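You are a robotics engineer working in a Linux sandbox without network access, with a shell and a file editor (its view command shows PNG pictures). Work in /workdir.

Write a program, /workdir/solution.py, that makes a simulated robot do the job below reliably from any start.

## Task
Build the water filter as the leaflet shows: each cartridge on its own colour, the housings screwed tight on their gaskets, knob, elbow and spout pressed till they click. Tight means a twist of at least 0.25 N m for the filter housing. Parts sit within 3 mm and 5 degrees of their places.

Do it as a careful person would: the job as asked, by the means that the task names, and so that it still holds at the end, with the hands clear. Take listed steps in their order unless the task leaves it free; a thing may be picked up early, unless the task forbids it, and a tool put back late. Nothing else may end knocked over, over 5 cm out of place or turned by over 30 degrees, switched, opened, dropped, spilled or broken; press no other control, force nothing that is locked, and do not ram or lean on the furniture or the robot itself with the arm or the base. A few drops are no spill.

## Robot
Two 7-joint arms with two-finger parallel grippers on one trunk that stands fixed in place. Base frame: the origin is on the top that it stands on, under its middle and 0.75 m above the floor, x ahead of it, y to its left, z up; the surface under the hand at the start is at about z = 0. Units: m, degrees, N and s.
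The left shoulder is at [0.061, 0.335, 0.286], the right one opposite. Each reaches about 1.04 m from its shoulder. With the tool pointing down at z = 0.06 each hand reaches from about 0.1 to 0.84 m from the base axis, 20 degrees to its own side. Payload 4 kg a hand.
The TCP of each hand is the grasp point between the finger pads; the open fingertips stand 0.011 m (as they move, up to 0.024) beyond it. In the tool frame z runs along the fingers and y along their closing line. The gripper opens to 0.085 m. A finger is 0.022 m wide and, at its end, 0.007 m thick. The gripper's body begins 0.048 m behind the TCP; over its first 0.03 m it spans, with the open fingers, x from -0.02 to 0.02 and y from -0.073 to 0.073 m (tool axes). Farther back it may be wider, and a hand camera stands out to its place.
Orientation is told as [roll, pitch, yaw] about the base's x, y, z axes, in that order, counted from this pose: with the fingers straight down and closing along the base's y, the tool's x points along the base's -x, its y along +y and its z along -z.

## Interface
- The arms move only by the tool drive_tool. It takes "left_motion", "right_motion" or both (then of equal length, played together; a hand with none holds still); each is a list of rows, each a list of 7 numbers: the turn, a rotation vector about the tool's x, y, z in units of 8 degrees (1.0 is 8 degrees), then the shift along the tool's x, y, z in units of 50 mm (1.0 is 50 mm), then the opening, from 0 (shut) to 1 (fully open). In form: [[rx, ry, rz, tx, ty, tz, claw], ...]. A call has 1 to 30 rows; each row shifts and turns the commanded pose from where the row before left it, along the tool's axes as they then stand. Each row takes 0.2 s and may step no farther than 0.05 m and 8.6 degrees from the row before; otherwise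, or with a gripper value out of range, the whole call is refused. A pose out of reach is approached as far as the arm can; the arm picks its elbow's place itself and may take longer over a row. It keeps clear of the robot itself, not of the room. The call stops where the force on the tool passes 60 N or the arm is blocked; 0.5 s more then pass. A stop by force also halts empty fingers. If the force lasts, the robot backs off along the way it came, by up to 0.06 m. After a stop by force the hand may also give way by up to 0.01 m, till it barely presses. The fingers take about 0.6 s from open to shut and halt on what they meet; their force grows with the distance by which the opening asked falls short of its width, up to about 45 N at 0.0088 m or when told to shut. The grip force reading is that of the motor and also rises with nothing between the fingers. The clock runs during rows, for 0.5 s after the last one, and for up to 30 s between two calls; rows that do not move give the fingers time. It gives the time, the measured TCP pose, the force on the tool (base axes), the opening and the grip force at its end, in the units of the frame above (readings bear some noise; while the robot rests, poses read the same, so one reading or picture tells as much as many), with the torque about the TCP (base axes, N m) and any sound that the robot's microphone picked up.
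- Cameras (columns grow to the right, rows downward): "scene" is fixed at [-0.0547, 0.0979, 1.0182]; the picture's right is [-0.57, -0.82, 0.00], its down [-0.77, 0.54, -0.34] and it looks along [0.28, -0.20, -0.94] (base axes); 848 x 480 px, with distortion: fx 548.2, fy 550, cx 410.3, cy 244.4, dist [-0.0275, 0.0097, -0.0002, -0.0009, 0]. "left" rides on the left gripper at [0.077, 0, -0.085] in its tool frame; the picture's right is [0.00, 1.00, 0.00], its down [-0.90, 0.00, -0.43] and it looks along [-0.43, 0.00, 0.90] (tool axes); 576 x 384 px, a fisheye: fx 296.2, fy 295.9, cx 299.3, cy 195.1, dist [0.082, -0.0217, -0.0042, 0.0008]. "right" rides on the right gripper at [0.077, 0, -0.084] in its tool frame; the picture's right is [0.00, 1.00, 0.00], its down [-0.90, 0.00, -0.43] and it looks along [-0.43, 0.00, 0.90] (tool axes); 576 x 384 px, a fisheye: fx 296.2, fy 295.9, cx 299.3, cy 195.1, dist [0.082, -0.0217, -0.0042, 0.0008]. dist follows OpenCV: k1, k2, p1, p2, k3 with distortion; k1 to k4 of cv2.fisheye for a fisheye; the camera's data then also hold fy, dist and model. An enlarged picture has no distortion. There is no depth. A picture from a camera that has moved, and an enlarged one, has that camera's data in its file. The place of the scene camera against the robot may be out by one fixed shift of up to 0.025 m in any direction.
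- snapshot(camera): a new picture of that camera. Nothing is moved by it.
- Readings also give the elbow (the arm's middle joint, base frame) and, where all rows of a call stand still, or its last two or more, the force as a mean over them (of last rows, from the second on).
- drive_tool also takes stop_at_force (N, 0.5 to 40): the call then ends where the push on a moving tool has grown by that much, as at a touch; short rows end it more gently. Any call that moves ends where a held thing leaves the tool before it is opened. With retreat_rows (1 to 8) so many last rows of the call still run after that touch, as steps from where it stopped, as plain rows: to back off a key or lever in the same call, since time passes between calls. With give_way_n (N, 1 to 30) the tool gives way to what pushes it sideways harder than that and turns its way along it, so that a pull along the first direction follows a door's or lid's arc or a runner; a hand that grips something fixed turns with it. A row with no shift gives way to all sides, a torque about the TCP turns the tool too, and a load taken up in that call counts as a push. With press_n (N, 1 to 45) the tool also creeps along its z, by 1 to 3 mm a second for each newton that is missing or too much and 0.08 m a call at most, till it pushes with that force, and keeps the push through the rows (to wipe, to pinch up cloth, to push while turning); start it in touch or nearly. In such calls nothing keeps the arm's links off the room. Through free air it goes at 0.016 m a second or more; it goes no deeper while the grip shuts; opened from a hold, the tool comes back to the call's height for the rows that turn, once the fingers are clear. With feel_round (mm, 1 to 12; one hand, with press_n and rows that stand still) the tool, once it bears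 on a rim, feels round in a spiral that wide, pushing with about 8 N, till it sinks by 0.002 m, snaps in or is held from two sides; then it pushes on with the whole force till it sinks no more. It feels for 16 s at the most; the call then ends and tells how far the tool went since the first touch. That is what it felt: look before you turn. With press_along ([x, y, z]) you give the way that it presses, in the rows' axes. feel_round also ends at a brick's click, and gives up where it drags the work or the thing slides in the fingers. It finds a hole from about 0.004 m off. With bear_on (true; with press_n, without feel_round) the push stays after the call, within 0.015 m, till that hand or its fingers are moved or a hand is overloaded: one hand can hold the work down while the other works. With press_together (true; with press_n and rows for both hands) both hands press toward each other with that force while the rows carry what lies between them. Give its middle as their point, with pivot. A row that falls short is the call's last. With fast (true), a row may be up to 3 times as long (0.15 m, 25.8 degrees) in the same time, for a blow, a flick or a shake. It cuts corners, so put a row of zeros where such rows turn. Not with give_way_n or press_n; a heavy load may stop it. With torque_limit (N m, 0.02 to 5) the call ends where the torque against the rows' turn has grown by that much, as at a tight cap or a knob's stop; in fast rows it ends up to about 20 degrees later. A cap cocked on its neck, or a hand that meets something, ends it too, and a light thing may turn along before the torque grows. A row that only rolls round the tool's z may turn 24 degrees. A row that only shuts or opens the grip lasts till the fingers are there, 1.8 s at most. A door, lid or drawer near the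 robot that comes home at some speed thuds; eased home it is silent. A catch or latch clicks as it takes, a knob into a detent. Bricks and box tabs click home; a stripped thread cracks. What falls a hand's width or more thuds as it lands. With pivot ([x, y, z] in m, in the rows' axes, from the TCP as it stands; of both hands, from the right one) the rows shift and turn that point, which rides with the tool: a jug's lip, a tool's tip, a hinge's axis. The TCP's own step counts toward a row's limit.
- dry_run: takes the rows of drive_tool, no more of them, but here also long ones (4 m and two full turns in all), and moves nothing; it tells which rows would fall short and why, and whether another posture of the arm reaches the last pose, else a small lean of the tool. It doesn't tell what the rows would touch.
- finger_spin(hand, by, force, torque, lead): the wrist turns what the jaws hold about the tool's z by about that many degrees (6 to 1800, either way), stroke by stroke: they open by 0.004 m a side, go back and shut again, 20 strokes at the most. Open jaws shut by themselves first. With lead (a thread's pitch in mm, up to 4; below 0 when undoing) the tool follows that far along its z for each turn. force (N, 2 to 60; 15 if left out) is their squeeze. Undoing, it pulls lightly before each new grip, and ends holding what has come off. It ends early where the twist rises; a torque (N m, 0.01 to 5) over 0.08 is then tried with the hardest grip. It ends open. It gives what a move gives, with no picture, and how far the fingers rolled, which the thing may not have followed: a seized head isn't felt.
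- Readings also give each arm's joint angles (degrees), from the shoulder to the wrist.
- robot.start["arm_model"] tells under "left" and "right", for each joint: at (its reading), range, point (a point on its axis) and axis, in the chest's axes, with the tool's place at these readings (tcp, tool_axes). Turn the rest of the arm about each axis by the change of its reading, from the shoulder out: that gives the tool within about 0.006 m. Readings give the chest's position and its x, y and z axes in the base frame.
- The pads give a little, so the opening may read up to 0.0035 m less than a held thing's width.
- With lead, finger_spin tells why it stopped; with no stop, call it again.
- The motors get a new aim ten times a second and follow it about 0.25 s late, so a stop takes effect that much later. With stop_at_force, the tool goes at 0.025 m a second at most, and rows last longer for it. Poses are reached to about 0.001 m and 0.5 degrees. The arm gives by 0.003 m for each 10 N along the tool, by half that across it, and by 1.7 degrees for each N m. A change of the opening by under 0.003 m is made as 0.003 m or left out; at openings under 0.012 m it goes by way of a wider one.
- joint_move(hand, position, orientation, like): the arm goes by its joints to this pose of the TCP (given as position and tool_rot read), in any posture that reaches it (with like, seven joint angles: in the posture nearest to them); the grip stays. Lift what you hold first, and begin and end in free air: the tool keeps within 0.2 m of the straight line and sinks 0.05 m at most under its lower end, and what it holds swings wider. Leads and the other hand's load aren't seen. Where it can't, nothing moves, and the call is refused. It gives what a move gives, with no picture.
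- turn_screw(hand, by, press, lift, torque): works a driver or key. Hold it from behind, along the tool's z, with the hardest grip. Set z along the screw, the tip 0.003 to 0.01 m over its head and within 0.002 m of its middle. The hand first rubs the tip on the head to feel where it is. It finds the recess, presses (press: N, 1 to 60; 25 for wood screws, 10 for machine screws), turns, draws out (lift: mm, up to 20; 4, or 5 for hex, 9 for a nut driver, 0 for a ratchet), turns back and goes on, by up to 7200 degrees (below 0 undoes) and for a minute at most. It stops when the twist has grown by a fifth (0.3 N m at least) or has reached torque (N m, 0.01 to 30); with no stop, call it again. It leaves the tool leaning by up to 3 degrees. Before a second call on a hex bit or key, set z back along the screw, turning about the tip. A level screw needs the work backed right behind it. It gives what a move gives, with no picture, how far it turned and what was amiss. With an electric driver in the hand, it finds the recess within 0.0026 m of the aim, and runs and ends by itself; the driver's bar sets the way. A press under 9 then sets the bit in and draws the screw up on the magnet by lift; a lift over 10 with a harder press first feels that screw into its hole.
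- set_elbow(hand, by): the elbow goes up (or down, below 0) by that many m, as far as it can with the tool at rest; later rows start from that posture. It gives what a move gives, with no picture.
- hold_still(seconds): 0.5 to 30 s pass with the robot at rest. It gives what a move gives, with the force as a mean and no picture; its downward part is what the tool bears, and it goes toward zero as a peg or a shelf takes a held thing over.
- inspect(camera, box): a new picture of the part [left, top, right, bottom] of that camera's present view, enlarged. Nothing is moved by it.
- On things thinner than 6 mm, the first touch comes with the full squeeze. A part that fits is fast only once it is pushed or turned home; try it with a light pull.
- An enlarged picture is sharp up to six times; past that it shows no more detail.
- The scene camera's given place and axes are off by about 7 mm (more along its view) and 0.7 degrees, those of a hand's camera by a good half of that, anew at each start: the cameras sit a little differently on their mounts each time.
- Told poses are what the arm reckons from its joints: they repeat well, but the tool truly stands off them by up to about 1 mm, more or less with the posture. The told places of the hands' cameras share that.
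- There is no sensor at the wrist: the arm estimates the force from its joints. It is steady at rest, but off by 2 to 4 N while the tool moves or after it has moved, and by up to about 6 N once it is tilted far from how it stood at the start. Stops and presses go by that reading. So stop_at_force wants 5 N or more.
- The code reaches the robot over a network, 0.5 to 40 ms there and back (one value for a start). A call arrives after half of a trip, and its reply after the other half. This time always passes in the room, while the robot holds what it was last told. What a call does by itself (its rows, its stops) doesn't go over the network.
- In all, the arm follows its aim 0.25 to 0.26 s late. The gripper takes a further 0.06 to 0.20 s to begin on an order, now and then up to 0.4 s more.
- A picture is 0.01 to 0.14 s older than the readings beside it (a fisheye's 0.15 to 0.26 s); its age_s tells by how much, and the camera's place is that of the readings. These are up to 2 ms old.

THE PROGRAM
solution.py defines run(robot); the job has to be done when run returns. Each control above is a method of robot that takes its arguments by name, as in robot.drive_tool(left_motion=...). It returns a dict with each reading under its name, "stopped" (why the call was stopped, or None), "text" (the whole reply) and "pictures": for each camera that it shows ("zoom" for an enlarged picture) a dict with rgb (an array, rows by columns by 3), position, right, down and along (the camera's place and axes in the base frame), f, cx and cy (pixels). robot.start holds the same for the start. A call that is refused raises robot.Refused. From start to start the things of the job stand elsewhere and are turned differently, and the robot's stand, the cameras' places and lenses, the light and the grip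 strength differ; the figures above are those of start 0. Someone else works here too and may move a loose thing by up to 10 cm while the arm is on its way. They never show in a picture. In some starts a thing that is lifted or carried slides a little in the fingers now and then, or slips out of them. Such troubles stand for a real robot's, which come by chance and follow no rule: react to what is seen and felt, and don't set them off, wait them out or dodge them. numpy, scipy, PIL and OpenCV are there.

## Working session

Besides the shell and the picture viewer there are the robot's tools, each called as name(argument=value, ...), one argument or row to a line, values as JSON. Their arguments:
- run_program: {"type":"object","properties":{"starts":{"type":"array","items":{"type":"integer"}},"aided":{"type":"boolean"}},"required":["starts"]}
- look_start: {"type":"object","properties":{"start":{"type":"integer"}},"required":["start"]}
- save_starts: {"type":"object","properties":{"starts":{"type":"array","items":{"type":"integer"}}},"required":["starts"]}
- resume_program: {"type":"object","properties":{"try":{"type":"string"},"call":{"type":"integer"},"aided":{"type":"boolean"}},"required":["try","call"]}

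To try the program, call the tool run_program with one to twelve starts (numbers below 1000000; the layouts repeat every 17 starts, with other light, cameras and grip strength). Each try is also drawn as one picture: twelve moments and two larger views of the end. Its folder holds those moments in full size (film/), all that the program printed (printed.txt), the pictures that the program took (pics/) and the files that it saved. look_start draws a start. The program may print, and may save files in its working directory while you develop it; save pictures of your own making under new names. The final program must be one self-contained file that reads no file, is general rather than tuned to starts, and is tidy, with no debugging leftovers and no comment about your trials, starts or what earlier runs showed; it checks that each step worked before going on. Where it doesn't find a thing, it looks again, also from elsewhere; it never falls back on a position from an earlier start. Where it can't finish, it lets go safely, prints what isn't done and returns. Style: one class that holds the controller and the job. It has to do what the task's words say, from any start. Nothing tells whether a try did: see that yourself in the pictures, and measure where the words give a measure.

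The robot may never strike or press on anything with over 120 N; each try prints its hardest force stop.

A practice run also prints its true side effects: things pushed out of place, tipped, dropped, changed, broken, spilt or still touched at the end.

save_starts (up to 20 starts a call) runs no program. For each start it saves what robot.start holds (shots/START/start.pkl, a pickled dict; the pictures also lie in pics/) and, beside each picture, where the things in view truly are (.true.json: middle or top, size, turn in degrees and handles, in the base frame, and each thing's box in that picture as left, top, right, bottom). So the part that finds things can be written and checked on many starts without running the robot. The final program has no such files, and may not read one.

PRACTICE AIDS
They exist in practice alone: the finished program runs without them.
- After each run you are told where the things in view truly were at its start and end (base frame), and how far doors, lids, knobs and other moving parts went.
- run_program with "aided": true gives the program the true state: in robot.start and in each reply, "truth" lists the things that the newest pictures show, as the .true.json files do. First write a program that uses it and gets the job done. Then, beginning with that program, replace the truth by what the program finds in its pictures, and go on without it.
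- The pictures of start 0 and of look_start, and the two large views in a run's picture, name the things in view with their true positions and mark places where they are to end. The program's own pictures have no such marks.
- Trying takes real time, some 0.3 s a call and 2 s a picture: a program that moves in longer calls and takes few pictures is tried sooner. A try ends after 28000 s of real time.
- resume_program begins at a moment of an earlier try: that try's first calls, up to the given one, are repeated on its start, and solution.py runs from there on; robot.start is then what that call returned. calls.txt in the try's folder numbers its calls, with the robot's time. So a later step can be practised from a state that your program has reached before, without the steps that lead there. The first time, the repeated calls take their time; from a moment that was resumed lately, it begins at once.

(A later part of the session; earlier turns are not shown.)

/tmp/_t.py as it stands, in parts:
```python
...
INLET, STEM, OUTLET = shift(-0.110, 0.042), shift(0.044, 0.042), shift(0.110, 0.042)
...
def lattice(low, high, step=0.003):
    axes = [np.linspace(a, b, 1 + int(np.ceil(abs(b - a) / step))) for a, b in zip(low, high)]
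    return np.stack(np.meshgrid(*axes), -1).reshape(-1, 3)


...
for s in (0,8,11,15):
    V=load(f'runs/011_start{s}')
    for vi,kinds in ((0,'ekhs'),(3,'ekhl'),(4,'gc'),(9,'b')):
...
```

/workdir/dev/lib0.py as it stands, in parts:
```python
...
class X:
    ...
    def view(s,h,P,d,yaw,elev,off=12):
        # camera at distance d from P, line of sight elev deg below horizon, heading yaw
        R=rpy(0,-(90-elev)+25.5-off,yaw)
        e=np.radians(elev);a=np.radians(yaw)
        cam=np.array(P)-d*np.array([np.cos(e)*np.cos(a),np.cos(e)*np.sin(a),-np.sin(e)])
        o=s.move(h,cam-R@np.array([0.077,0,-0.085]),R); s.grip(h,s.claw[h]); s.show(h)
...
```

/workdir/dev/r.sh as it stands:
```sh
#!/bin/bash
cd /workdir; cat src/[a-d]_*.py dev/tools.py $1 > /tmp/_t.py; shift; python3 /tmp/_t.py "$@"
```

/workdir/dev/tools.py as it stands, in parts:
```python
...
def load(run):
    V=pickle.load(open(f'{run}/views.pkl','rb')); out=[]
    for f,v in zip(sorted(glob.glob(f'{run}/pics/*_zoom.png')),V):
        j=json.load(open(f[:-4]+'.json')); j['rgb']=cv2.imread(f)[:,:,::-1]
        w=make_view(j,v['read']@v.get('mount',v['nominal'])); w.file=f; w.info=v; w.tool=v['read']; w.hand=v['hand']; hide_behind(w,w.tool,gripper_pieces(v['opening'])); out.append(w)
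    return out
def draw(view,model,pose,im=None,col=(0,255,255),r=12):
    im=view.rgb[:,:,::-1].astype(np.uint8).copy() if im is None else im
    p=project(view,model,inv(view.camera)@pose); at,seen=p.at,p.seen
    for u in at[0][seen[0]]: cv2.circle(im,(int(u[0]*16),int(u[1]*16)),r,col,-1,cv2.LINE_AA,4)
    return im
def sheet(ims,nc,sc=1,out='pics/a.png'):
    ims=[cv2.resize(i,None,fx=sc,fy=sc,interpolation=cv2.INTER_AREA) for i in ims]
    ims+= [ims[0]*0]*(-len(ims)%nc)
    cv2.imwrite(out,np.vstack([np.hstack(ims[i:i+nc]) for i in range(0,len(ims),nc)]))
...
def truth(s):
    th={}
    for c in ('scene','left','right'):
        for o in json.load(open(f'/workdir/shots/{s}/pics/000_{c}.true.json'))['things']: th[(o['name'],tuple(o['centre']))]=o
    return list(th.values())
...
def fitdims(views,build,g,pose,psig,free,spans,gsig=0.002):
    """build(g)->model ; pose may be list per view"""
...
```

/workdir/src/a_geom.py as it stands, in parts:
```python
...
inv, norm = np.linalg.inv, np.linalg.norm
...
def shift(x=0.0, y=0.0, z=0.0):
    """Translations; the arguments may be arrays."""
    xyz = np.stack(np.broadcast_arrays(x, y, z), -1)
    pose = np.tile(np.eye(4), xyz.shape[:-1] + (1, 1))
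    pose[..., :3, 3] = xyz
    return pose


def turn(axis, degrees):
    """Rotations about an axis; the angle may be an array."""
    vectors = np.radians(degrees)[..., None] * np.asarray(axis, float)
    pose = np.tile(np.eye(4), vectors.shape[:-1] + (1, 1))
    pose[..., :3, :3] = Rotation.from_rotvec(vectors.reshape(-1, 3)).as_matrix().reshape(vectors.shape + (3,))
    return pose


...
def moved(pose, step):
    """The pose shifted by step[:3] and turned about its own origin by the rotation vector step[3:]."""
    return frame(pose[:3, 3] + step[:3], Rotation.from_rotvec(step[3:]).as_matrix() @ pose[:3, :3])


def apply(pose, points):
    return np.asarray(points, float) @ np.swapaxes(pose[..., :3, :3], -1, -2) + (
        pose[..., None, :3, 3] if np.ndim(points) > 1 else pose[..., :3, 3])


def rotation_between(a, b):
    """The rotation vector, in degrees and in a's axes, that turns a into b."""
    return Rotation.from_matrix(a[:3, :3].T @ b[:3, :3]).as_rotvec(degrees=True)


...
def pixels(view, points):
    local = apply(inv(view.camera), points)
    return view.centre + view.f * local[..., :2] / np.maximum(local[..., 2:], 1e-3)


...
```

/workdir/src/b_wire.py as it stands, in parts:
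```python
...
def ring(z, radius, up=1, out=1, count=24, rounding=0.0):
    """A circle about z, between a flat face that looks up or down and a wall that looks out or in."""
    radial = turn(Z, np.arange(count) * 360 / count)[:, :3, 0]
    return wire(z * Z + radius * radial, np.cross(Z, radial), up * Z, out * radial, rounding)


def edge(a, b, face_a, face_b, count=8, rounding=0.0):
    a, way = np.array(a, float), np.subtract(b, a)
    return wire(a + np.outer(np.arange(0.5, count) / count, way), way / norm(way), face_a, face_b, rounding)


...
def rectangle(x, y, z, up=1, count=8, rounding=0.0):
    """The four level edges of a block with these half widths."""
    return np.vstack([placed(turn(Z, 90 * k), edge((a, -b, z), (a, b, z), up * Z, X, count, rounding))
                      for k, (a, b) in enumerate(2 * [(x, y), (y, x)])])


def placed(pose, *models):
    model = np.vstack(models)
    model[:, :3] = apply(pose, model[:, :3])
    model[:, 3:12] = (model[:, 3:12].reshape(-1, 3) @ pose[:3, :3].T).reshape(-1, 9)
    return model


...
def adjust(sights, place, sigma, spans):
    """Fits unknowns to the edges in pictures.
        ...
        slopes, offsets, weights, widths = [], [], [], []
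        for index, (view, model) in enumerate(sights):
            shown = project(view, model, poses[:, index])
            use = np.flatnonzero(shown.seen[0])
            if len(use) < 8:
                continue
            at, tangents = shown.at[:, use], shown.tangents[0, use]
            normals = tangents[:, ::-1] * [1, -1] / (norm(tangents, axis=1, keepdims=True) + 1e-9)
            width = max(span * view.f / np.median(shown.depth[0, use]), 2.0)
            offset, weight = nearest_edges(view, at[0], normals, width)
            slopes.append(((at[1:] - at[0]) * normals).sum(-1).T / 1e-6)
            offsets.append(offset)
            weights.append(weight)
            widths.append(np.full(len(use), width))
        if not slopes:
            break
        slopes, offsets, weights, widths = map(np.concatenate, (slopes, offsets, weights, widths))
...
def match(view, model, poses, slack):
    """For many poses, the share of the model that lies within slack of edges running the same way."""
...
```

run_program(
  starts=[18,21,26,29],
  aided=true,
)

```text
start 18: the program ran to its end; ended at 126 s after 59 calls; force stops 0; side effects: none; picture: runs/012_start18/film.png
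truly, at the start (base frame, m): water filter base middle [0.296, -0.208, 0.028], turned -160.0 degrees; housing gasket middle [0.287, 0.037, 0.014], turned -1.0 degrees; sediment cartridge middle [0.188, 0.122, 0.047], turned -1.0 degrees; housing gasket middle [0.288, 0.121, 0.014], turned -1.0 degrees; carbon cartridge middle [0.19, 0.206, 0.047], turned -1.0 degrees; housing gasket middle [0.29, 0.205, 0.014], turned -1.0 degrees; mineral cartridge middle [0.187, 0.038, 0.047], turned -1.0 degrees; filter housing middle [0.203, -0.419, 0.054], turned 180.0 degrees; filter housing middle [0.091, -0.476, 0.028], turned 105.0 degrees; filter housing middle [0.225, -0.504, 0.032], turned -120.0 degrees; swivel spout middle [0.305, -0.586, 0.073], turned -180.0 degrees; inlet elbow middle [0.305, -0.489, 0.023], turned 180.0 degrees; tap knob middle [0.305, -0.415, 0.015], turned 180.0 degrees; spray bottle trigger middle [0.45, -0.849, 0.097], turned to -0.0 degrees (shut 0.0, open 20.0); filter housing tray middle [0.255, -0.505, 0.011], turned 180.0 degrees; water filter leaflet middle [0.576, -0.212, 0.133], turned -88.0 degrees
truly, at the end (base frame, m): water filter base middle [0.296, -0.208, 0.028], turned -160.0 degrees; housing gasket middle [0.287, 0.037, 0.014], turned -1.0 degrees; sediment cartridge middle [0.188, 0.122, 0.047], turned -1.0 degrees; housing gasket middle [0.288, 0.121, 0.014], turned -1.0 degrees; carbon cartridge middle [0.19, 0.206, 0.047], turned -1.0 degrees; housing gasket middle [0.29, 0.205, 0.014], turned -1.0 degrees; mineral cartridge middle [0.187, 0.038, 0.047], turned -1.0 degrees; filter housing middle [0.203, -0.419, 0.054], turned 180.0 degrees; filter housing middle [0.091, -0.476, 0.028], turned 105.0 degrees; filter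 housing middle [0.225, -0.504, 0.032], turned -120.0 degrees; swivel spout middle [0.305, -0.586, 0.073], turned -180.0 degrees; inlet elbow middle [0.305, -0.489, 0.023], turned 180.0 degrees; tap knob middle [0.305, -0.415, 0.015], turned 180.0 degrees; water filter leaflet middle [0.576, -0.212, 0.133], turned -88.0 degrees; filter cartridge tray middle [0.246, 0.121, 0.006], turned -1.0 degrees; filter housing tray middle [0.255, -0.505, 0.011], turned 180.0 degrees
truly, parts that move: spray bottle trigger turns from 0 (shut) to 20 (open) degrees: -0 at the start, -0 to -0 on the way, -0 at the end

start 21: the program ran to its end; ended at 126 s after 59 calls; force stops 0; side effects: none; picture: runs/012_start21/film.png
truly, at the start (base frame, m): water filter base middle [0.338, -0.201, 0.028], turned 49.0 degrees; housing gasket middle [0.347, 0.021, 0.014], turned 0.0 degrees; sediment cartridge middle [0.247, 0.105, 0.047], turned 0.0 degrees; housing gasket middle [0.347, 0.105, 0.014], turned 0.0 degrees; carbon cartridge middle [0.247, 0.189, 0.047], turned 0.0 degrees; housing gasket middle [0.347, 0.189, 0.014], turned 0.0 degrees; mineral cartridge middle [0.247, 0.021, 0.047], turned 0.0 degrees; filter housing middle [0.253, -0.419, 0.054], turned 180.0 degrees; filter housing middle [0.16, -0.517, 0.028], turned -106.0 degrees; filter housing middle [0.286, -0.6, 0.032], turned -70.0 degrees; swivel spout middle [0.355, -0.586, 0.073], turned -180.0 degrees; inlet elbow middle [0.355, -0.489, 0.023], turned 180.0 degrees; tap knob middle [0.355, -0.415, 0.015], turned 180.0 degrees; filter housing tray middle [0.305, -0.505, 0.011], turned 180.0 degrees; spray bottle trigger middle [0.5, -0.849, 0.097], turned to -0.0 degrees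 (shut 0.0, open 20.0); water filter leaflet middle [0.614, -0.178, 0.133], turned -86.0 degrees
truly, at the end (base frame, m): water filter base middle [0.338, -0.201, 0.028], turned 49.0 degrees; housing gasket middle [0.347, 0.021, 0.014], turned 0.0 degrees; sediment cartridge middle [0.247, 0.105, 0.047], turned 0.0 degrees; housing gasket middle [0.347, 0.105, 0.014], turned 0.0 degrees; carbon cartridge middle [0.247, 0.189, 0.047], turned 0.0 degrees; housing gasket middle [0.347, 0.189, 0.014], turned 0.0 degrees; mineral cartridge middle [0.247, 0.021, 0.047], turned 0.0 degrees; filter housing middle [0.253, -0.419, 0.054], turned 180.0 degrees; filter housing middle [0.16, -0.517, 0.028], turned -106.0 degrees; filter housing middle [0.286, -0.6, 0.032], turned -70.0 degrees; swivel spout middle [0.355, -0.586, 0.073], turned -180.0 degrees; inlet elbow middle [0.355, -0.489, 0.023], turned 180.0 degrees; tap knob middle [0.355, -0.415, 0.015], turned 180.0 degrees; water filter leaflet middle [0.614, -0.178, 0.133], turned -86.0 degrees; filter cartridge tray middle [0.305, 0.105, 0.006], turned 0.0 degrees; filter housing tray middle [0.305, -0.505, 0.011], turned 180.0 degrees
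truly, parts that move: spray bottle trigger turns from 0 (shut) to 20 (open) degrees: -0 at the start, -0 to -0 on the way, -0 at the end

start 26: the program ran to its end; ended at 127 s after 59 calls; force stops 0; side effects: none; picture: runs/012_start26/film.png
truly, at the start (base frame, m): water filter base middle [0.302, -0.112, 0.028], turned 148.0 degrees; housing gasket middle [0.297, 0.121, 0.014], turned 0.0 degrees; sediment cartridge middle [0.197, 0.205, 0.047], turned 0.0 degrees; housing gasket middle [0.297, 0.205, 0.014], turned 0.0 degrees; carbon cartridge middle [0.197, 0.289, 0.047], turned 0.0 degrees; housing gasket middle [0.297, 0.289, 0.014], turned 0.0 degrees; mineral cartridge middle [0.197, 0.121, 0.047], turned 0.0 degrees; filter housing middle [0.203, -0.319, 0.054], turned 180.0 degrees; filter housing middle [0.186, -0.408, 0.032], turned -97.0 degrees; filter housing middle [0.203, -0.491, 0.054], turned 180.0 degrees; swivel spout middle [0.305, -0.486, 0.073], turned -180.0 degrees; inlet elbow middle [0.305, -0.389, 0.023], turned 180.0 degrees; tap knob middle [0.305, -0.315, 0.015], turned 180.0 degrees; water filter leaflet middle [0.583, -0.084, 0.133], turned -91.0 degrees; spray bottle trigger middle [0.45, -0.749, 0.097], turned to -0.0 degrees (shut 0.0, open 20.0); filter housing tray middle [0.255, -0.405, 0.011], turned 180.0 degrees
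truly, at the end (base frame, m): water filter base middle [0.302, -0.112, 0.028], turned 148.0 degrees; housing gasket middle [0.297, 0.121, 0.014], turned 0.0 degrees; sediment cartridge middle [0.197, 0.205, 0.047], turned 0.0 degrees; housing gasket middle [0.297, 0.205, 0.014], turned 0.0 degrees; carbon cartridge middle [0.197, 0.289, 0.047], turned 0.0 degrees; housing gasket middle [0.297, 0.289, 0.014], turned 0.0 degrees; mineral cartridge middle [0.197, 0.121, 0.047], turned 0.0 degrees; filter housing middle [0.203, -0.319, 0.054], turned 180.0 degrees; filter housing middle [0.186, -0.408, 0.032], turned -97.0 degrees; filter housing middle [0.203, -0.491, 0.054], turned 180.0 degrees; swivel spout middle [0.305, -0.486, 0.073], turned -180.0 degrees; inlet elbow middle [0.305, -0.389, 0.023], turned 180.0 degrees; tap knob middle [0.305, -0.315, 0.015], turned 180.0 degrees; water filter leaflet middle [0.583, -0.084, 0.133], turned -91.0 degrees; filter cartridge tray middle [0.255, 0.205, 0.006], turned 0.0 degrees; filter housing tray middle [0.255, -0.405, 0.011], turned 180.0 degrees
truly, parts that move: spray bottle trigger turns from 0 (shut) to 20 (open) degrees: -0 at the start, -0 to -0 on the way, -0 at the end

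start 29: the program ran to its end; ended at 126 s after 59 calls; force stops 0; side effects: none; picture: runs/012_start29/film.png
truly, at the start (base frame, m): water filter base middle [0.356, -0.203, 0.028], turned 10.0 degrees; housing gasket middle [0.34, 0.093, 0.014], turned 1.0 degrees; sediment cartridge middle [0.238, 0.174, 0.047], turned 1.0 degrees; housing gasket middle [0.338, 0.177, 0.014], turned 1.0 degrees; carbon cartridge middle [0.236, 0.258, 0.047], turned 1.0 degrees; housing gasket middle [0.336, 0.261, 0.014], turned 1.0 degrees; mineral cartridge middle [0.24, 0.09, 0.047], turned 1.0 degrees; filter housing middle [0.253, -0.369, 0.054], turned 180.0 degrees; filter housing middle [0.15, -0.476, 0.028], turned 62.0 degrees; filter housing middle [0.314, -0.502, 0.032], turned 16.0 degrees; swivel spout middle [0.355, -0.536, 0.073], turned -180.0 degrees; inlet elbow middle [0.355, -0.439, 0.023], turned 180.0 degrees; tap knob middle [0.355, -0.365, 0.015], turned 180.0 degrees; spray bottle trigger middle [0.5, -0.799, 0.097], turned to -0.0 degrees (shut 0.0, open 20.0); filter housing tray middle [0.305, -0.455, 0.011], turned 180.0 degrees; spray bottle middle [0.5, -0.835, 0.007], turned -90.0 degrees
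truly, at the end (base frame, m): water filter base middle [0.356, -0.203, 0.028], turned 10.0 degrees; housing gasket middle [0.34, 0.093, 0.014], turned 1.0 degrees; sediment cartridge middle [0.238, 0.174, 0.047], turned 1.0 degrees; housing gasket middle [0.338, 0.177, 0.014], turned 1.0 degrees; carbon cartridge middle [0.236, 0.258, 0.047], turned 1.0 degrees; housing gasket middle [0.336, 0.261, 0.014], turned 1.0 degrees; mineral cartridge middle [0.24, 0.09, 0.047], turned 1.0 degrees; filter housing middle [0.253, -0.369, 0.054], turned 180.0 degrees; filter housing middle [0.15, -0.476, 0.028], turned 62.0 degrees; filter housing middle [0.314, -0.502, 0.032], turned 16.0 degrees; swivel spout middle [0.355, -0.536, 0.073], turned -180.0 degrees; inlet elbow middle [0.355, -0.439, 0.023], turned 180.0 degrees; tap knob middle [0.355, -0.365, 0.015], turned 180.0 degrees; water filter leaflet middle [0.633, -0.178, 0.133], turned -89.0 degrees; filter housing tray middle [0.305, -0.455, 0.011], turned 180.0 degrees; filter cartridge tray middle [0.296, 0.176, 0.006], turned 1.0 degrees
truly, parts that move: spray bottle trigger turns from 0 (shut) to 20 (open) degrees: -0 at the start, -0 to -0 on the way, -0 at the end
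```

```bash
cd /workdir && cat > dev/cal.py <<'E'
def basew(g):
    c=g['c']
    necks=[placed(shift(x*g['nx'],g['ny']), ring(g['nz'], g['ri'], out=-1), ring(g['oz'], g['ro'], count=12), ring(g['gz'], g['gr'], count=8)) for x in (-1,0,1)]
    return np.vstack([*necks, rectangle(g['L']-c, g['W']-c, .03-c, count=16, rounding=c),
                      placed(INLET, ring(g['bz'], g['br'], count=16)),
                      placed(STEM, ring(g['cz'], g['cr'], count=12)),
                      placed(OUTLET, ring(g['sz'], g['sr'], count=12), ring(g['hz'], g['hr'], count=8))])
G=dict(c=.003,nx=.088,ny=-.028,nz=.045,ri=.0187,oz=.045,ro=.0237,gz=.0486,gr=.005,L=.14,W=.065,bz=.0453,br=.0119,cz=.0415,cr=.0103,sz=.0453,sr=.0133,hz=.0453,hr=.0074)
def handeye(V,B,model,noise=3e-4):
    N=V[0].info['nominal']
    def place(x):
        mi=inv(N@moved(np.eye(4),x[:6])); b=moved(B,x[6:12])
        return [mi@inv(moved(v.tool,np.r_[x[12+3*i:15+3*i],0,0,0]))@b for i,v in enumerate(V)]
    x=adjust([(v,model) for v in V],place,np.r_[[.003]*3,[.006]*3,.003,.003,1e-4,0,0,.02,[noise]*(3*len(V))],[.007,.006,.004,.003,.002,.0015,.001,.001,.0007])
    return x,place(x)
if __name__=='__main__':
  out={}; allv=[]
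  for s in (18,21,26,29):
    V=load(f'runs/012_start{s}'); o=[o for o in truth(s%17) if o['name']=='water filter base'][0]
    B=shift(*o['centre'][:2])@turn(Z,o['yaw'])
    for h,idx in (('left',range(8,14)),('right',range(14,20))):
        W=[V[i] for i in idx]; x,P=handeye(W,B,basew(G))
        print(s,h,(x[:3]*1e3).round(1),np.degrees(x[3:6]).round(2),'base',(x[6:9]*1e3).round(1),np.degrees(x[11]).round(2),'noise',(x[12:].std()*1e3).round(2),[round(float(match(v,basew(G),v.camera@p,.001)[0]),2) for v,p in zip(W,P)])
        out[s,h]=x[:6]
        for v,p in zip(W,P): v.camera=inv(p)
        allv+=W
  pickle.dump(out,open('dev/mounts.pkl','wb'))
  m,p=fitdims(allv,basew,G,np.eye(4),[0]*6,list(G),[.0015,.001,.001,.0007,.0007],.001)
  sheet([draw(v,m,p) for v in (allv[2],allv[3],allv[10],allv[16],allv[22],allv[47])],3,1)
E
dev/r.sh dev/cal.py
```

```text
18 left [0.3 1.4 7.1] [ 0.29  0.27 -0.05] base [-0.2  0.4  0. ] 0.09 noise 0.15 [0.84, 0.74, 0.82, 0.83, 0.85, 0.83]
18 right [-3.   2.3 -0.5] [-0.14 -0.26 -0.16] base [ 0.5 -0.1 -0. ] -0.24 noise 0.14 [0.87, 0.87, 0.87, 0.8, 0.84, 0.77]
21 left [ 3.1 -0.1 -2.4] [ 0.07  0.15 -0.18] base [ 1.2 -0.3 -0. ] 0.52 noise 0.17 [0.88, 0.88, 0.87, 0.83, 0.82, 0.77]
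21 right [ 0.8 -2.1 -2.6] [-0.43  0.08  0.07] base [ 0.1 -0.3 -0. ] 0.42 noise 0.15 [0.9, 0.85, 0.89, 0.82, 0.82, 0.82]
26 left [ 1.5  0.4 -8. ] [-0.12  0.46 -0.21] base [ 1.2 -1.1 -0. ] 0.31 noise 0.26 [0.84, 0.85, 0.85, 0.79, 0.85, 0.79]
26 right [-1.2  5.2  3.4] [-0.27 -0.1  -0.2 ] base [-0.2 -0.  -0. ] 0.28 noise 0.15 [0.9, 0.88, 0.87, 0.82, 0.83, 0.81]
29 left [3.6 2.8 0.8] [-0.11 -0.41 -1.04] base [ 0.  -1.3 -0. ] 0.46 noise 0.16 [0.9, 0.84, 0.81, 0.78, 0.84, 0.81]
29 right [ 3.3  0.6 -5.4] [-0.18 -0.12 -0.04] base [-0.7 -0.3 -0. ] 0.27 noise 0.1 [0.85, 0.83, 0.87, 0.85, 0.84, 0.74]
share 0.95 pose [0. 0. 0.] [-0. -0.  0.] {'c': 3.73, 'nx': 88.12, 'ny': -28.02, 'nz': 45.04, 'ri': 18.61, 'oz': 46.25, 'ro': 23.27, 'gz': 48.85, 'gr': 5.15, 'L': 140.14, 'W': 65.06, 'bz': 46.2, 'br': 11.83, 'cz': 43.12, 'cr': 10.29, 'sz': 48.69, 'sr': 12.98, 'hz': 46.92, 'hr': 7.34}
```

View /workdir/pics/a.png

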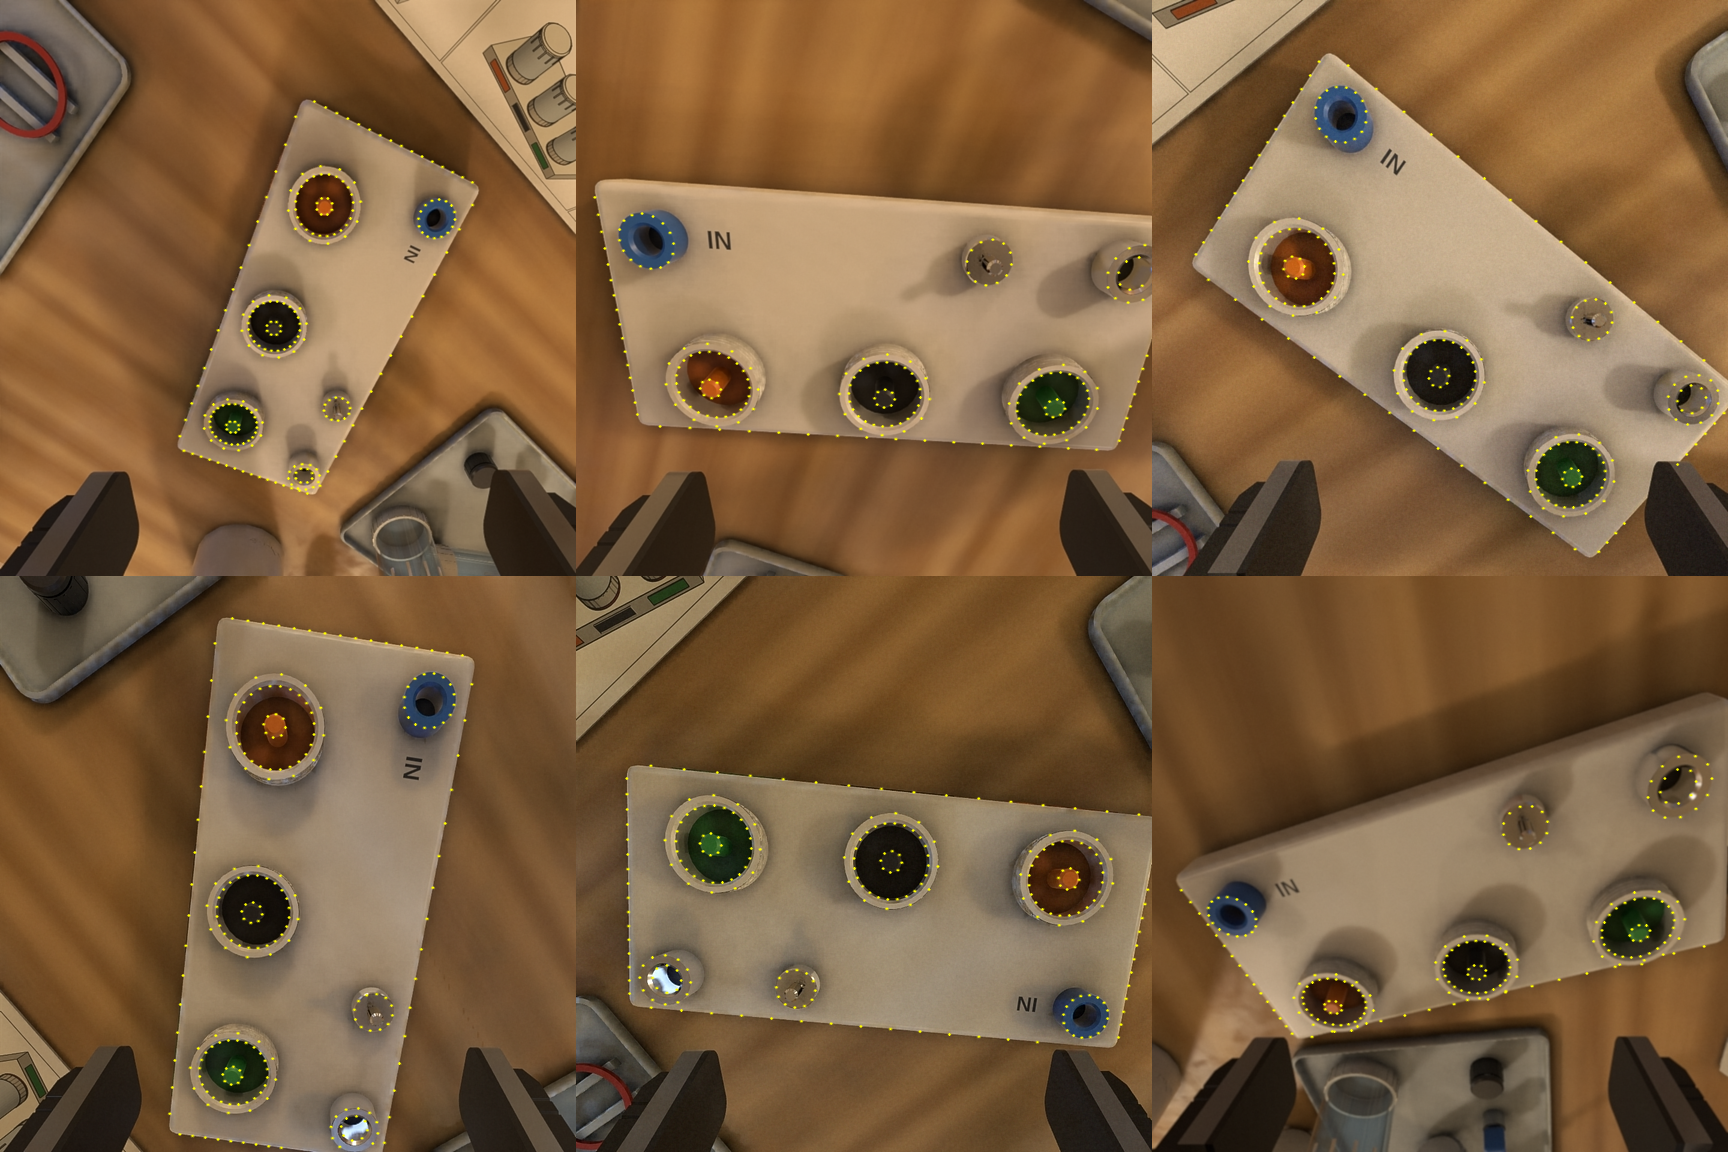

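```bash
cd /workdir && sed -i 's/^G=dict.*/G=dict(c=.0037,nx=.088,ny=-.028,nz=.045,ri=.0186,oz=.046,ro=.0233,gz=.0488,gr=.0051,L=.14,W=.065,bz=.046,br=.0118,cz=.043,cr=.0103,sz=.049,sr=.013,hz=.047,hr=.0073)/' dev/cal.py && dev/r.sh dev/cal.py | tail -1 && cat > dev/fing.py <<'E'
M=pickle.load(open('dev/mounts.pkl','rb'))
def fw(g):
    a,yi,ym,yo,zr,zt=[g[k] for k in('a','yi','ym','yo','zr','zt')]
    one=[edge((a,yo,zr+.001),(a,yo,zt-.005),X,X,16),edge((a,ym,zr+.001),(a,ym,zt-.005),X,X,16),edge((-a,yi,zr+.006),(-a,yi,zt-.005),X,X,16),
         edge((a,ym+.0005,zr),(a,yo-.0005,zr),X,X,8),edge((g['xt'],ym,g['z2']),(g['xt'],yo-.001,g['z2']),X,X,8),edge((-a+.005,yi,zt),(a-.005,yi,zt),X,X,8)]
    return np.vstack([placed(np.diag([1,s,1,1.]),*one) for s in(1,-1)])
F=dict(a=.011,yi=.0425,ym=.0437,yo=.049,zr=-.0255,zt=.0115,xt=.0098,z2=.0103)
allv=[]
for s in (18,21,26,29):
    V=load(f'runs/012_start{s}')
    for h,idx in (('right',(2,3)),('left',(6,7))):
        for i in idx:
            v=V[i]; v.camera=v.info['nominal']@moved(np.eye(4),M[s,h]); v.veil[3:-3,3:-3]=9; v.key=(s,h); allv.append(v)
if __name__=='__main__':
  sheet([draw(v,fw(F),np.eye(4),(255*(v.rgb[:,:,::-1]/255)**0.6).astype(np.uint8),r=20) for v in allv[::2]],4,.8)
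E
dev/r.sh dev/fing.py
```

```text
share 0.96 pose [0. 0. 0.] [-0. -0.  0.] {'c': 4.01, 'nx': 88.03, 'ny': -28.0, 'nz': 45.02, 'ri': 18.58, 'oz': 46.22, 'ro': 23.25, 'gz': 48.85, 'gr': 5.14, 'L': 140.08, 'W': 65.05, 'bz': 46.05, 'br': 11.83, 'cz': 43.09, 'cr': 10.28, 'sz': 48.51, 'sr': 12.96, 'hz': 46.75, 'hr': 7.34}
```

View /workdir/pics/a.png

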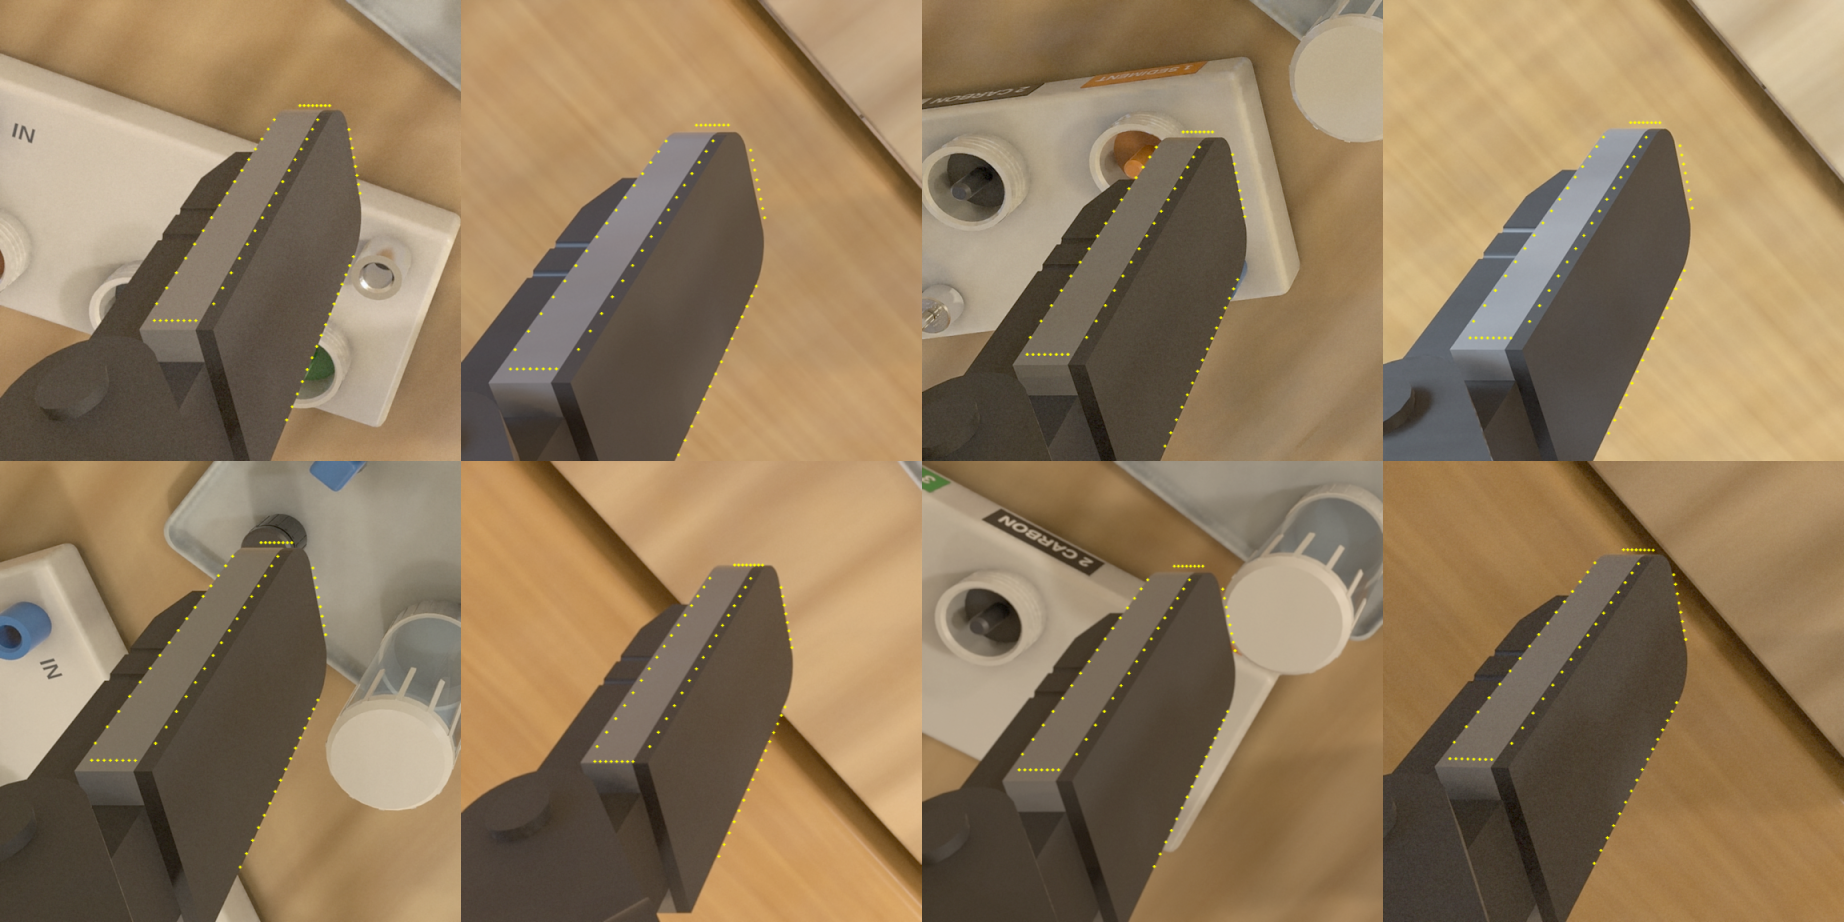

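```bash
cd /workdir && sed -i "s/^if __name__=='__main__':/if 0:/" dev/cal.py dev/fing.py && cat dev/cal.py dev/fing.py > /tmp/s.py && cat >> /tmp/s.py <<'E'
G.update(c=.004)
F.update(zr=-.0264,z2=.0095)
fitdims([v for v in allv if v.key!=(26,'left')],fw,F,np.eye(4),[0]*6,['a','yi','ym','yo','zr','zt','z2'],[.0008,.0006,.0005,.0005],.001)
def joint(W,FV,B,F,x0=np.zeros(6),noise=3e-4):
    N=W[0].info['nominal']
    # coarse
    v=FV[0]; grid=shift(*lattice([-.012]*3,[.012]*3,.001).T); 
    for v in FV: v.camera=N
    sc=sum(match(v,fw(F)[::2],grid,.0012) for v in FV); g=grid[sc.argmax()]
    N=inv(g)@N
    def place(x):
        mi=inv(N@moved(np.eye(4),x[:6])); b=moved(B,x[6:12])
        return [mi]*len(FV)+[mi@inv(moved(v.tool,np.r_[x[12+3*i:15+3*i],0,0,0]))@b for i,v in enumerate(W)]
    x=np.zeros(12+3*len(W))
    sig=np.r_[[.003]*3,[.006]*3,.003,.003,7e-4,.002,.002,.02,[noise]*(3*len(W))]
    x=adjust([(v,fw(F)) for v in FV]+[(v,basew(G)) for v in W],place,sig,[np.r_[[a]*2,[b]*len(W)] for a,b in ((.001,.007),(.001,.005),(.0007,.003),(.0006,.002),(.0005,.0015),(.0004,.001),(.0004,.0007))])
    return inv(place(x)[0]),x
for it in range(2):
  for s in (18,21,26,29):
    V=load(f'runs/012_start{s}'); o=[o for o in truth(s%17) if o['name']=='water filter base'][0]
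    B=shift(*o['centre'][:2])@turn(Z,o['yaw'])
    for h,idx in (('left',range(8,14)),('right',range(14,20))):
        W=[V[i] for i in idx]; FV=[v for v in allv if v.key==(s,h)]
        m,x=joint(W,FV,B,F); line=f'{s} {h} z {x[8]*1e3:.1f}'
        if it:
          for sub in ([0],[0,3],[0,1],[1,2],[0,1,2]):
            m2,x2=joint([W[i] for i in sub],FV,B,F); e=m2@inv(m)
            line+=f' | {sub} tcp {norm(e[:3,3])*1e3:.2f} rot {norm(rotation_between(m,m2)):.2f}'
          print(line,'%.2f'%match(FV[0],fw(F),FV[0].camera@inv(m),.0003)[0])
        for v in FV: v.camera=m
  m,_=fitdims(allv,fw,F,np.eye(4),[0]*6,['a','yi','ym','yo','zr','zt','z2'],[.0005,.0004,.0003],.001)
E
python3 - <<'E'
s=open('/workdir/src/b_wire.py').read()
s=s.replace("width = max(span * view.f","width = max(np.broadcast_to(span, len(sights))[index] * view.f")
open('/workdir/src/b_wire.py','w').write(s)
E
dev/r.sh /tmp/s.py
```

```text
share 0.83 pose [ 0.  0. -0.] [ 0.  0. -0.] {'a': 11.31, 'yi': 42.74, 'ym': 43.86, 'yo': 48.92, 'zr': -27.02, 'zt': 10.84, 'z2': 9.07}
share 0.98 pose [ 0.  0. -0.] [-0. -0.  0.] {'a': 11.04, 'yi': 42.53, 'ym': 43.92, 'yo': 48.96, 'zr': -26.42, 'zt': 11.14, 'z2': 9.26}
18 left z -0.6 | [0] tcp 0.22 rot 0.36 | [0, 3] tcp 0.05 rot 0.07 | [0, 1] tcp 0.04 rot 0.09 | [1, 2] tcp 0.01 rot 0.03 | [0, 1, 2] tcp 0.03 rot 0.06 0.65
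18 right z -0.7 | [0] tcp 0.07 rot 0.16 | [0, 3] tcp 0.01 rot 0.06 | [0, 1] tcp 0.01 rot 0.02 | [1, 2] tcp 0.02 rot 0.03 | [0, 1, 2] tcp 0.01 rot 0.02 0.71
21 left z -0.8 | [0] tcp 0.15 rot 0.35 | [0, 3] tcp 0.05 rot 0.15 | [0, 1] tcp 0.05 rot 0.07 | [1, 2] tcp 0.07 rot 0.07 | [0, 1, 2] tcp 0.02 rot 0.03 0.71
21 right z -0.5 | [0] tcp 0.15 rot 0.28 | [0, 3] tcp 0.04 rot 0.15 | [0, 1] tcp 0.01 rot 0.03 | [1, 2] tcp 0.02 rot 0.03 | [0, 1, 2] tcp 0.02 rot 0.02 0.68
26 left z -0.6 | [0] tcp 0.04 rot 0.31 | [0, 3] tcp 0.23 rot 0.24 | [0, 1] tcp 0.07 rot 0.09 | [1, 2] tcp 0.10 rot 0.09 | [0, 1, 2] tcp 0.12 rot 0.12 0.71
26 right z -0.6 | [0] tcp 0.11 rot 0.23 | [0, 3] tcp 0.03 rot 0.04 | [0, 1] tcp 0.02 rot 0.02 | [1, 2] tcp 0.02 rot 0.02 | [0, 1, 2] tcp 0.01 rot 0.01 0.67
29 left z -0.3 | [0] tcp 0.04 rot 0.33 | [0, 3] tcp 0.18 rot 0.29 | [0, 1] tcp 0.18 rot 0.28 | [1, 2] tcp 0.15 rot 0.16 | [0, 1, 2] tcp 0.13 rot 0.17 0.70
29 right z -0.6 | [0] tcp 0.11 rot 0.18 | [0, 3] tcp 0.02 rot 0.02 | [0, 1] tcp 0.03 rot 0.05 | [1, 2] tcp 0.02 rot 0.02 | [0, 1, 2] tcp 0.03 rot 0.02 0.72
share 0.98 pose [ 0.  0. -0.] [-0. -0.  0.] {'a': 11.04, 'yi': 42.53, 'ym': 43.92, 'yo': 48.96, 'zr': -26.42, 'zt': 11.14, 'z2': 9.26}
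```

```bash
cd /workdir && cat > /tmp/s.py <<'E'
import matplotlib; matplotlib.use('Agg'); import matplotlib.pyplot as plt
M=pickle.load(open('dev/mounts.pkl','rb'))
D={}
for run,s in [(f'runs/011_start{s}',s) for s in (0,8,11,15)]+[(f'runs/012_start{s}',s) for s in (18,21,26,29)]:
    V=load(run); T=truth(s%17)
    for v in V:
        if v.f>1000: continue
        if (s,v.hand) in M: v.camera=v.camera@moved(np.eye(4),M[s,v.hand])
        pts=[]
        for o in T:
            P=shift(*o['centre'])@turn(Z,o['yaw'] or 0); n=o['name']
            if 'cartridge' in n and 'tray' not in n: pts+=[(n[:4],apply(P,(.011*a,.011*b,.0425))) for a,b in((1,0),(0,1),(-1,0),(0,-1))]
            if n=='tap knob': pts+=[('knob',apply(P,(0,0,.011)))]
            if n=='inlet elbow': pts+=[('elbow',apply(P,(0,-.005,.015)))]
            if n=='housing gasket' and s>17: pts+=[('gasket',apply(P,(.0264*a,.0264*b,.001))) for a,b in((1,0),(0,1),(-1,0),(0,-1))]
            if n=='filter housing' and not o['tilt']: pts+=[('lid',apply(P,(0,0,.05)))]
            if n=='filter housing' and o['tilt']: pts+=[('glass',apply(P,(0,0,0)))]
            if n=='water filter base': pts+=[('deck',apply(P,(-.04,.02,.002)))]+[('neck%d'%i,apply(P,(.088*(i-1),-.028,.015))) for i in range(3)]
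            if 'tray' in n: pts+=[('tray',apply(P,(0,.11,0)))]
        pts+=[('table',np.array(p)) for p in ((.15,-.05,0),(.42,.2,0),(.42,-.6,0),(.2,-.7,0))]
        med=np.median(v.rgb.mean(2))
        for n,p in pts:
            u=pixels(v,p).round().astype(int)
            if (u>5).all() and (u<570).all() and v.veil[u[1],u[0]]>1:
                c=v.rgb[u[1]-1:u[1]+2,u[0]-1:u[0]+2].mean((0,1)); l=np.log(c+8)
                D.setdefault(n,[]).append((l[0]-l[1],l[2]-l[1],np.log(c.mean()/med)))
f,ax=plt.subplots(1,2,figsize=(16,8))
for i,(n,d) in enumerate(D.items()):
    d=np.array(d); ax[0].plot(d[:,0],d[:,1],'o+x^'[i//5],label=n,ms=5); ax[1].plot(d[:,0]-d[:,1],d[:,2],'o+x^'[i//5],ms=5)
ax[0].legend(); ax[0].grid(); ax[1].grid(); ax[0].set_xlabel('r/g'); ax[0].set_ylabel('b/g'); ax[1].set_xlabel('r/b'); ax[1].set_ylabel('L'); f.tight_layout(); f.savefig('pics/a.png',dpi=85)
E
dev/r.sh /tmp/s.py
```

```text
Traceback (most recent call last):
  File "/tmp/_t.py", line 445, in <module>
    import matplotlib; matplotlib.use('Agg'); import matplotlib.pyplot as plt
    ^^^^^^^^^^^^^^^^^
ModuleNotFoundError: No module named 'matplotlib'
```

View /workdir/pics/a.png

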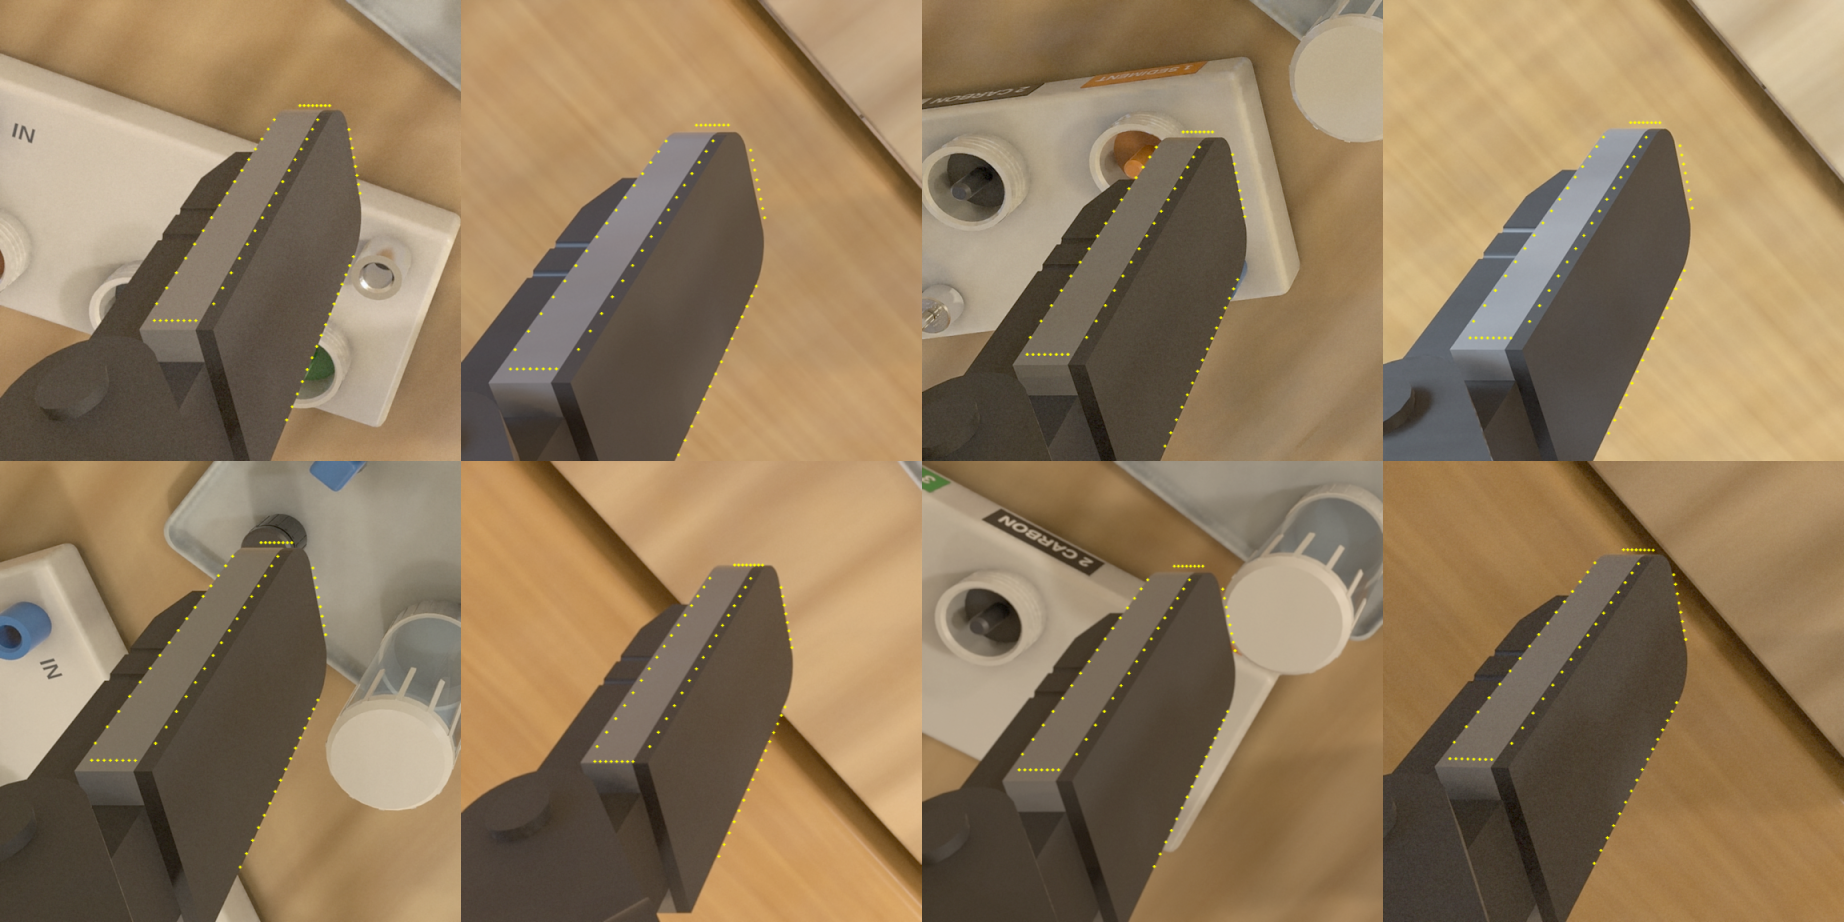

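```bash
cd /workdir && sed -i '/matplotlib/d; /^f,ax=/,$d' /tmp/s.py && cat >> /tmp/s.py <<'E'
for n,d in D.items():
    d=np.array(d); print('%7s %3d'%(n,len(d)),*[np.percentile(x,[3,15,50,85,97]).round(2) for x in d.T])
E
dev/r.sh /tmp/s.py
```

```text
Traceback (most recent call last):
  File "/tmp/_t.py", line 454, in <module>
    P=shift(*o['centre'])@turn(Z,o['yaw'] or 0); n=o['name']
                                 ~^^^^^^^
KeyError: 'yaw'
```

```bash
cd /workdir && sed -i "s/o\['yaw'\] or 0/o.get('yaw') or 0/" /tmp/s.py && dev/r.sh /tmp/s.py
```

```text
    lid  31 [0.11 0.12 0.14 0.17 0.19] [-0.28 -0.26 -0.23 -0.21 -0.2 ] [0.19 0.41 0.47 0.51 0.6 ]
  glass  36 [-0.05 -0.04 -0.01  0.09  0.13] [-0.2  -0.17 -0.07 -0.    0.03] [-0.17 -0.13 -0.03  0.09  0.2 ]
  elbow  25 [-0.45 -0.44 -0.4  -0.36 -0.32] [0.3  0.32 0.34 0.37 0.39] [-0.44 -0.33 -0.27 -0.23 -0.2 ]
   knob  51 [0.11 0.14 0.18 0.21 0.24] [-0.29 -0.25 -0.22 -0.18 -0.1 ] [-1.24 -1.18 -1.03 -0.77 -0.41]
   tray  25 [-0.06 -0.05  0.08  0.15  0.16] [-0.24 -0.21 -0.17 -0.01  0.05] [-0.12 -0.04  0.07  0.23  0.44]
  table  82 [0.17 0.28 0.33 0.39 0.41] [-0.63 -0.59 -0.52 -0.42 -0.23] [-0.25 -0.09  0.    0.13  0.36]
   sedi  32 [0.55 0.57 0.61 0.66 0.67] [-1.14 -1.07 -0.97 -0.94 -0.81] [-0.11 -0.03  0.08  0.15  0.2 ]
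   carb  32 [-0.02  0.04  0.1   0.15  0.19] [-0.21 -0.19 -0.11  0.01  0.05] [-1.04 -0.99 -0.78 -0.64 -0.41]
   mine  63 [-0.78 -0.7  -0.62 -0.54 -0.45] [-0.81 -0.76 -0.69 -0.65 -0.63] [-0.53 -0.39 -0.23 -0.16 -0.09]
   deck  71 [0.1  0.11 0.13 0.17 0.18] [-0.27 -0.23 -0.2  -0.16 -0.14] [0.35 0.42 0.51 0.55 0.57]
  neck0  69 [0.54 0.61 0.66 0.7  0.73] [-1.2  -1.14 -0.98 -0.77 -0.64] [-0.7  -0.25 -0.01  0.1   0.21]
  neck1  71 [0.09 0.12 0.14 0.17 0.19] [-0.23 -0.21 -0.18 -0.13 -0.07] [-1.67 -1.1  -0.95 -0.82 -0.72]
  neck2  69 [-0.67 -0.63 -0.55 -0.47 -0.37] [-0.91 -0.87 -0.79 -0.68 -0.64] [-1.28 -0.74 -0.43 -0.29 -0.17]
 gasket 122 [0.48 0.72 0.88 0.97 1.01] [-0.3  -0.24 -0.17 -0.08 -0.01] [-0.69 -0.52 -0.39 -0.28 -0.16]
```

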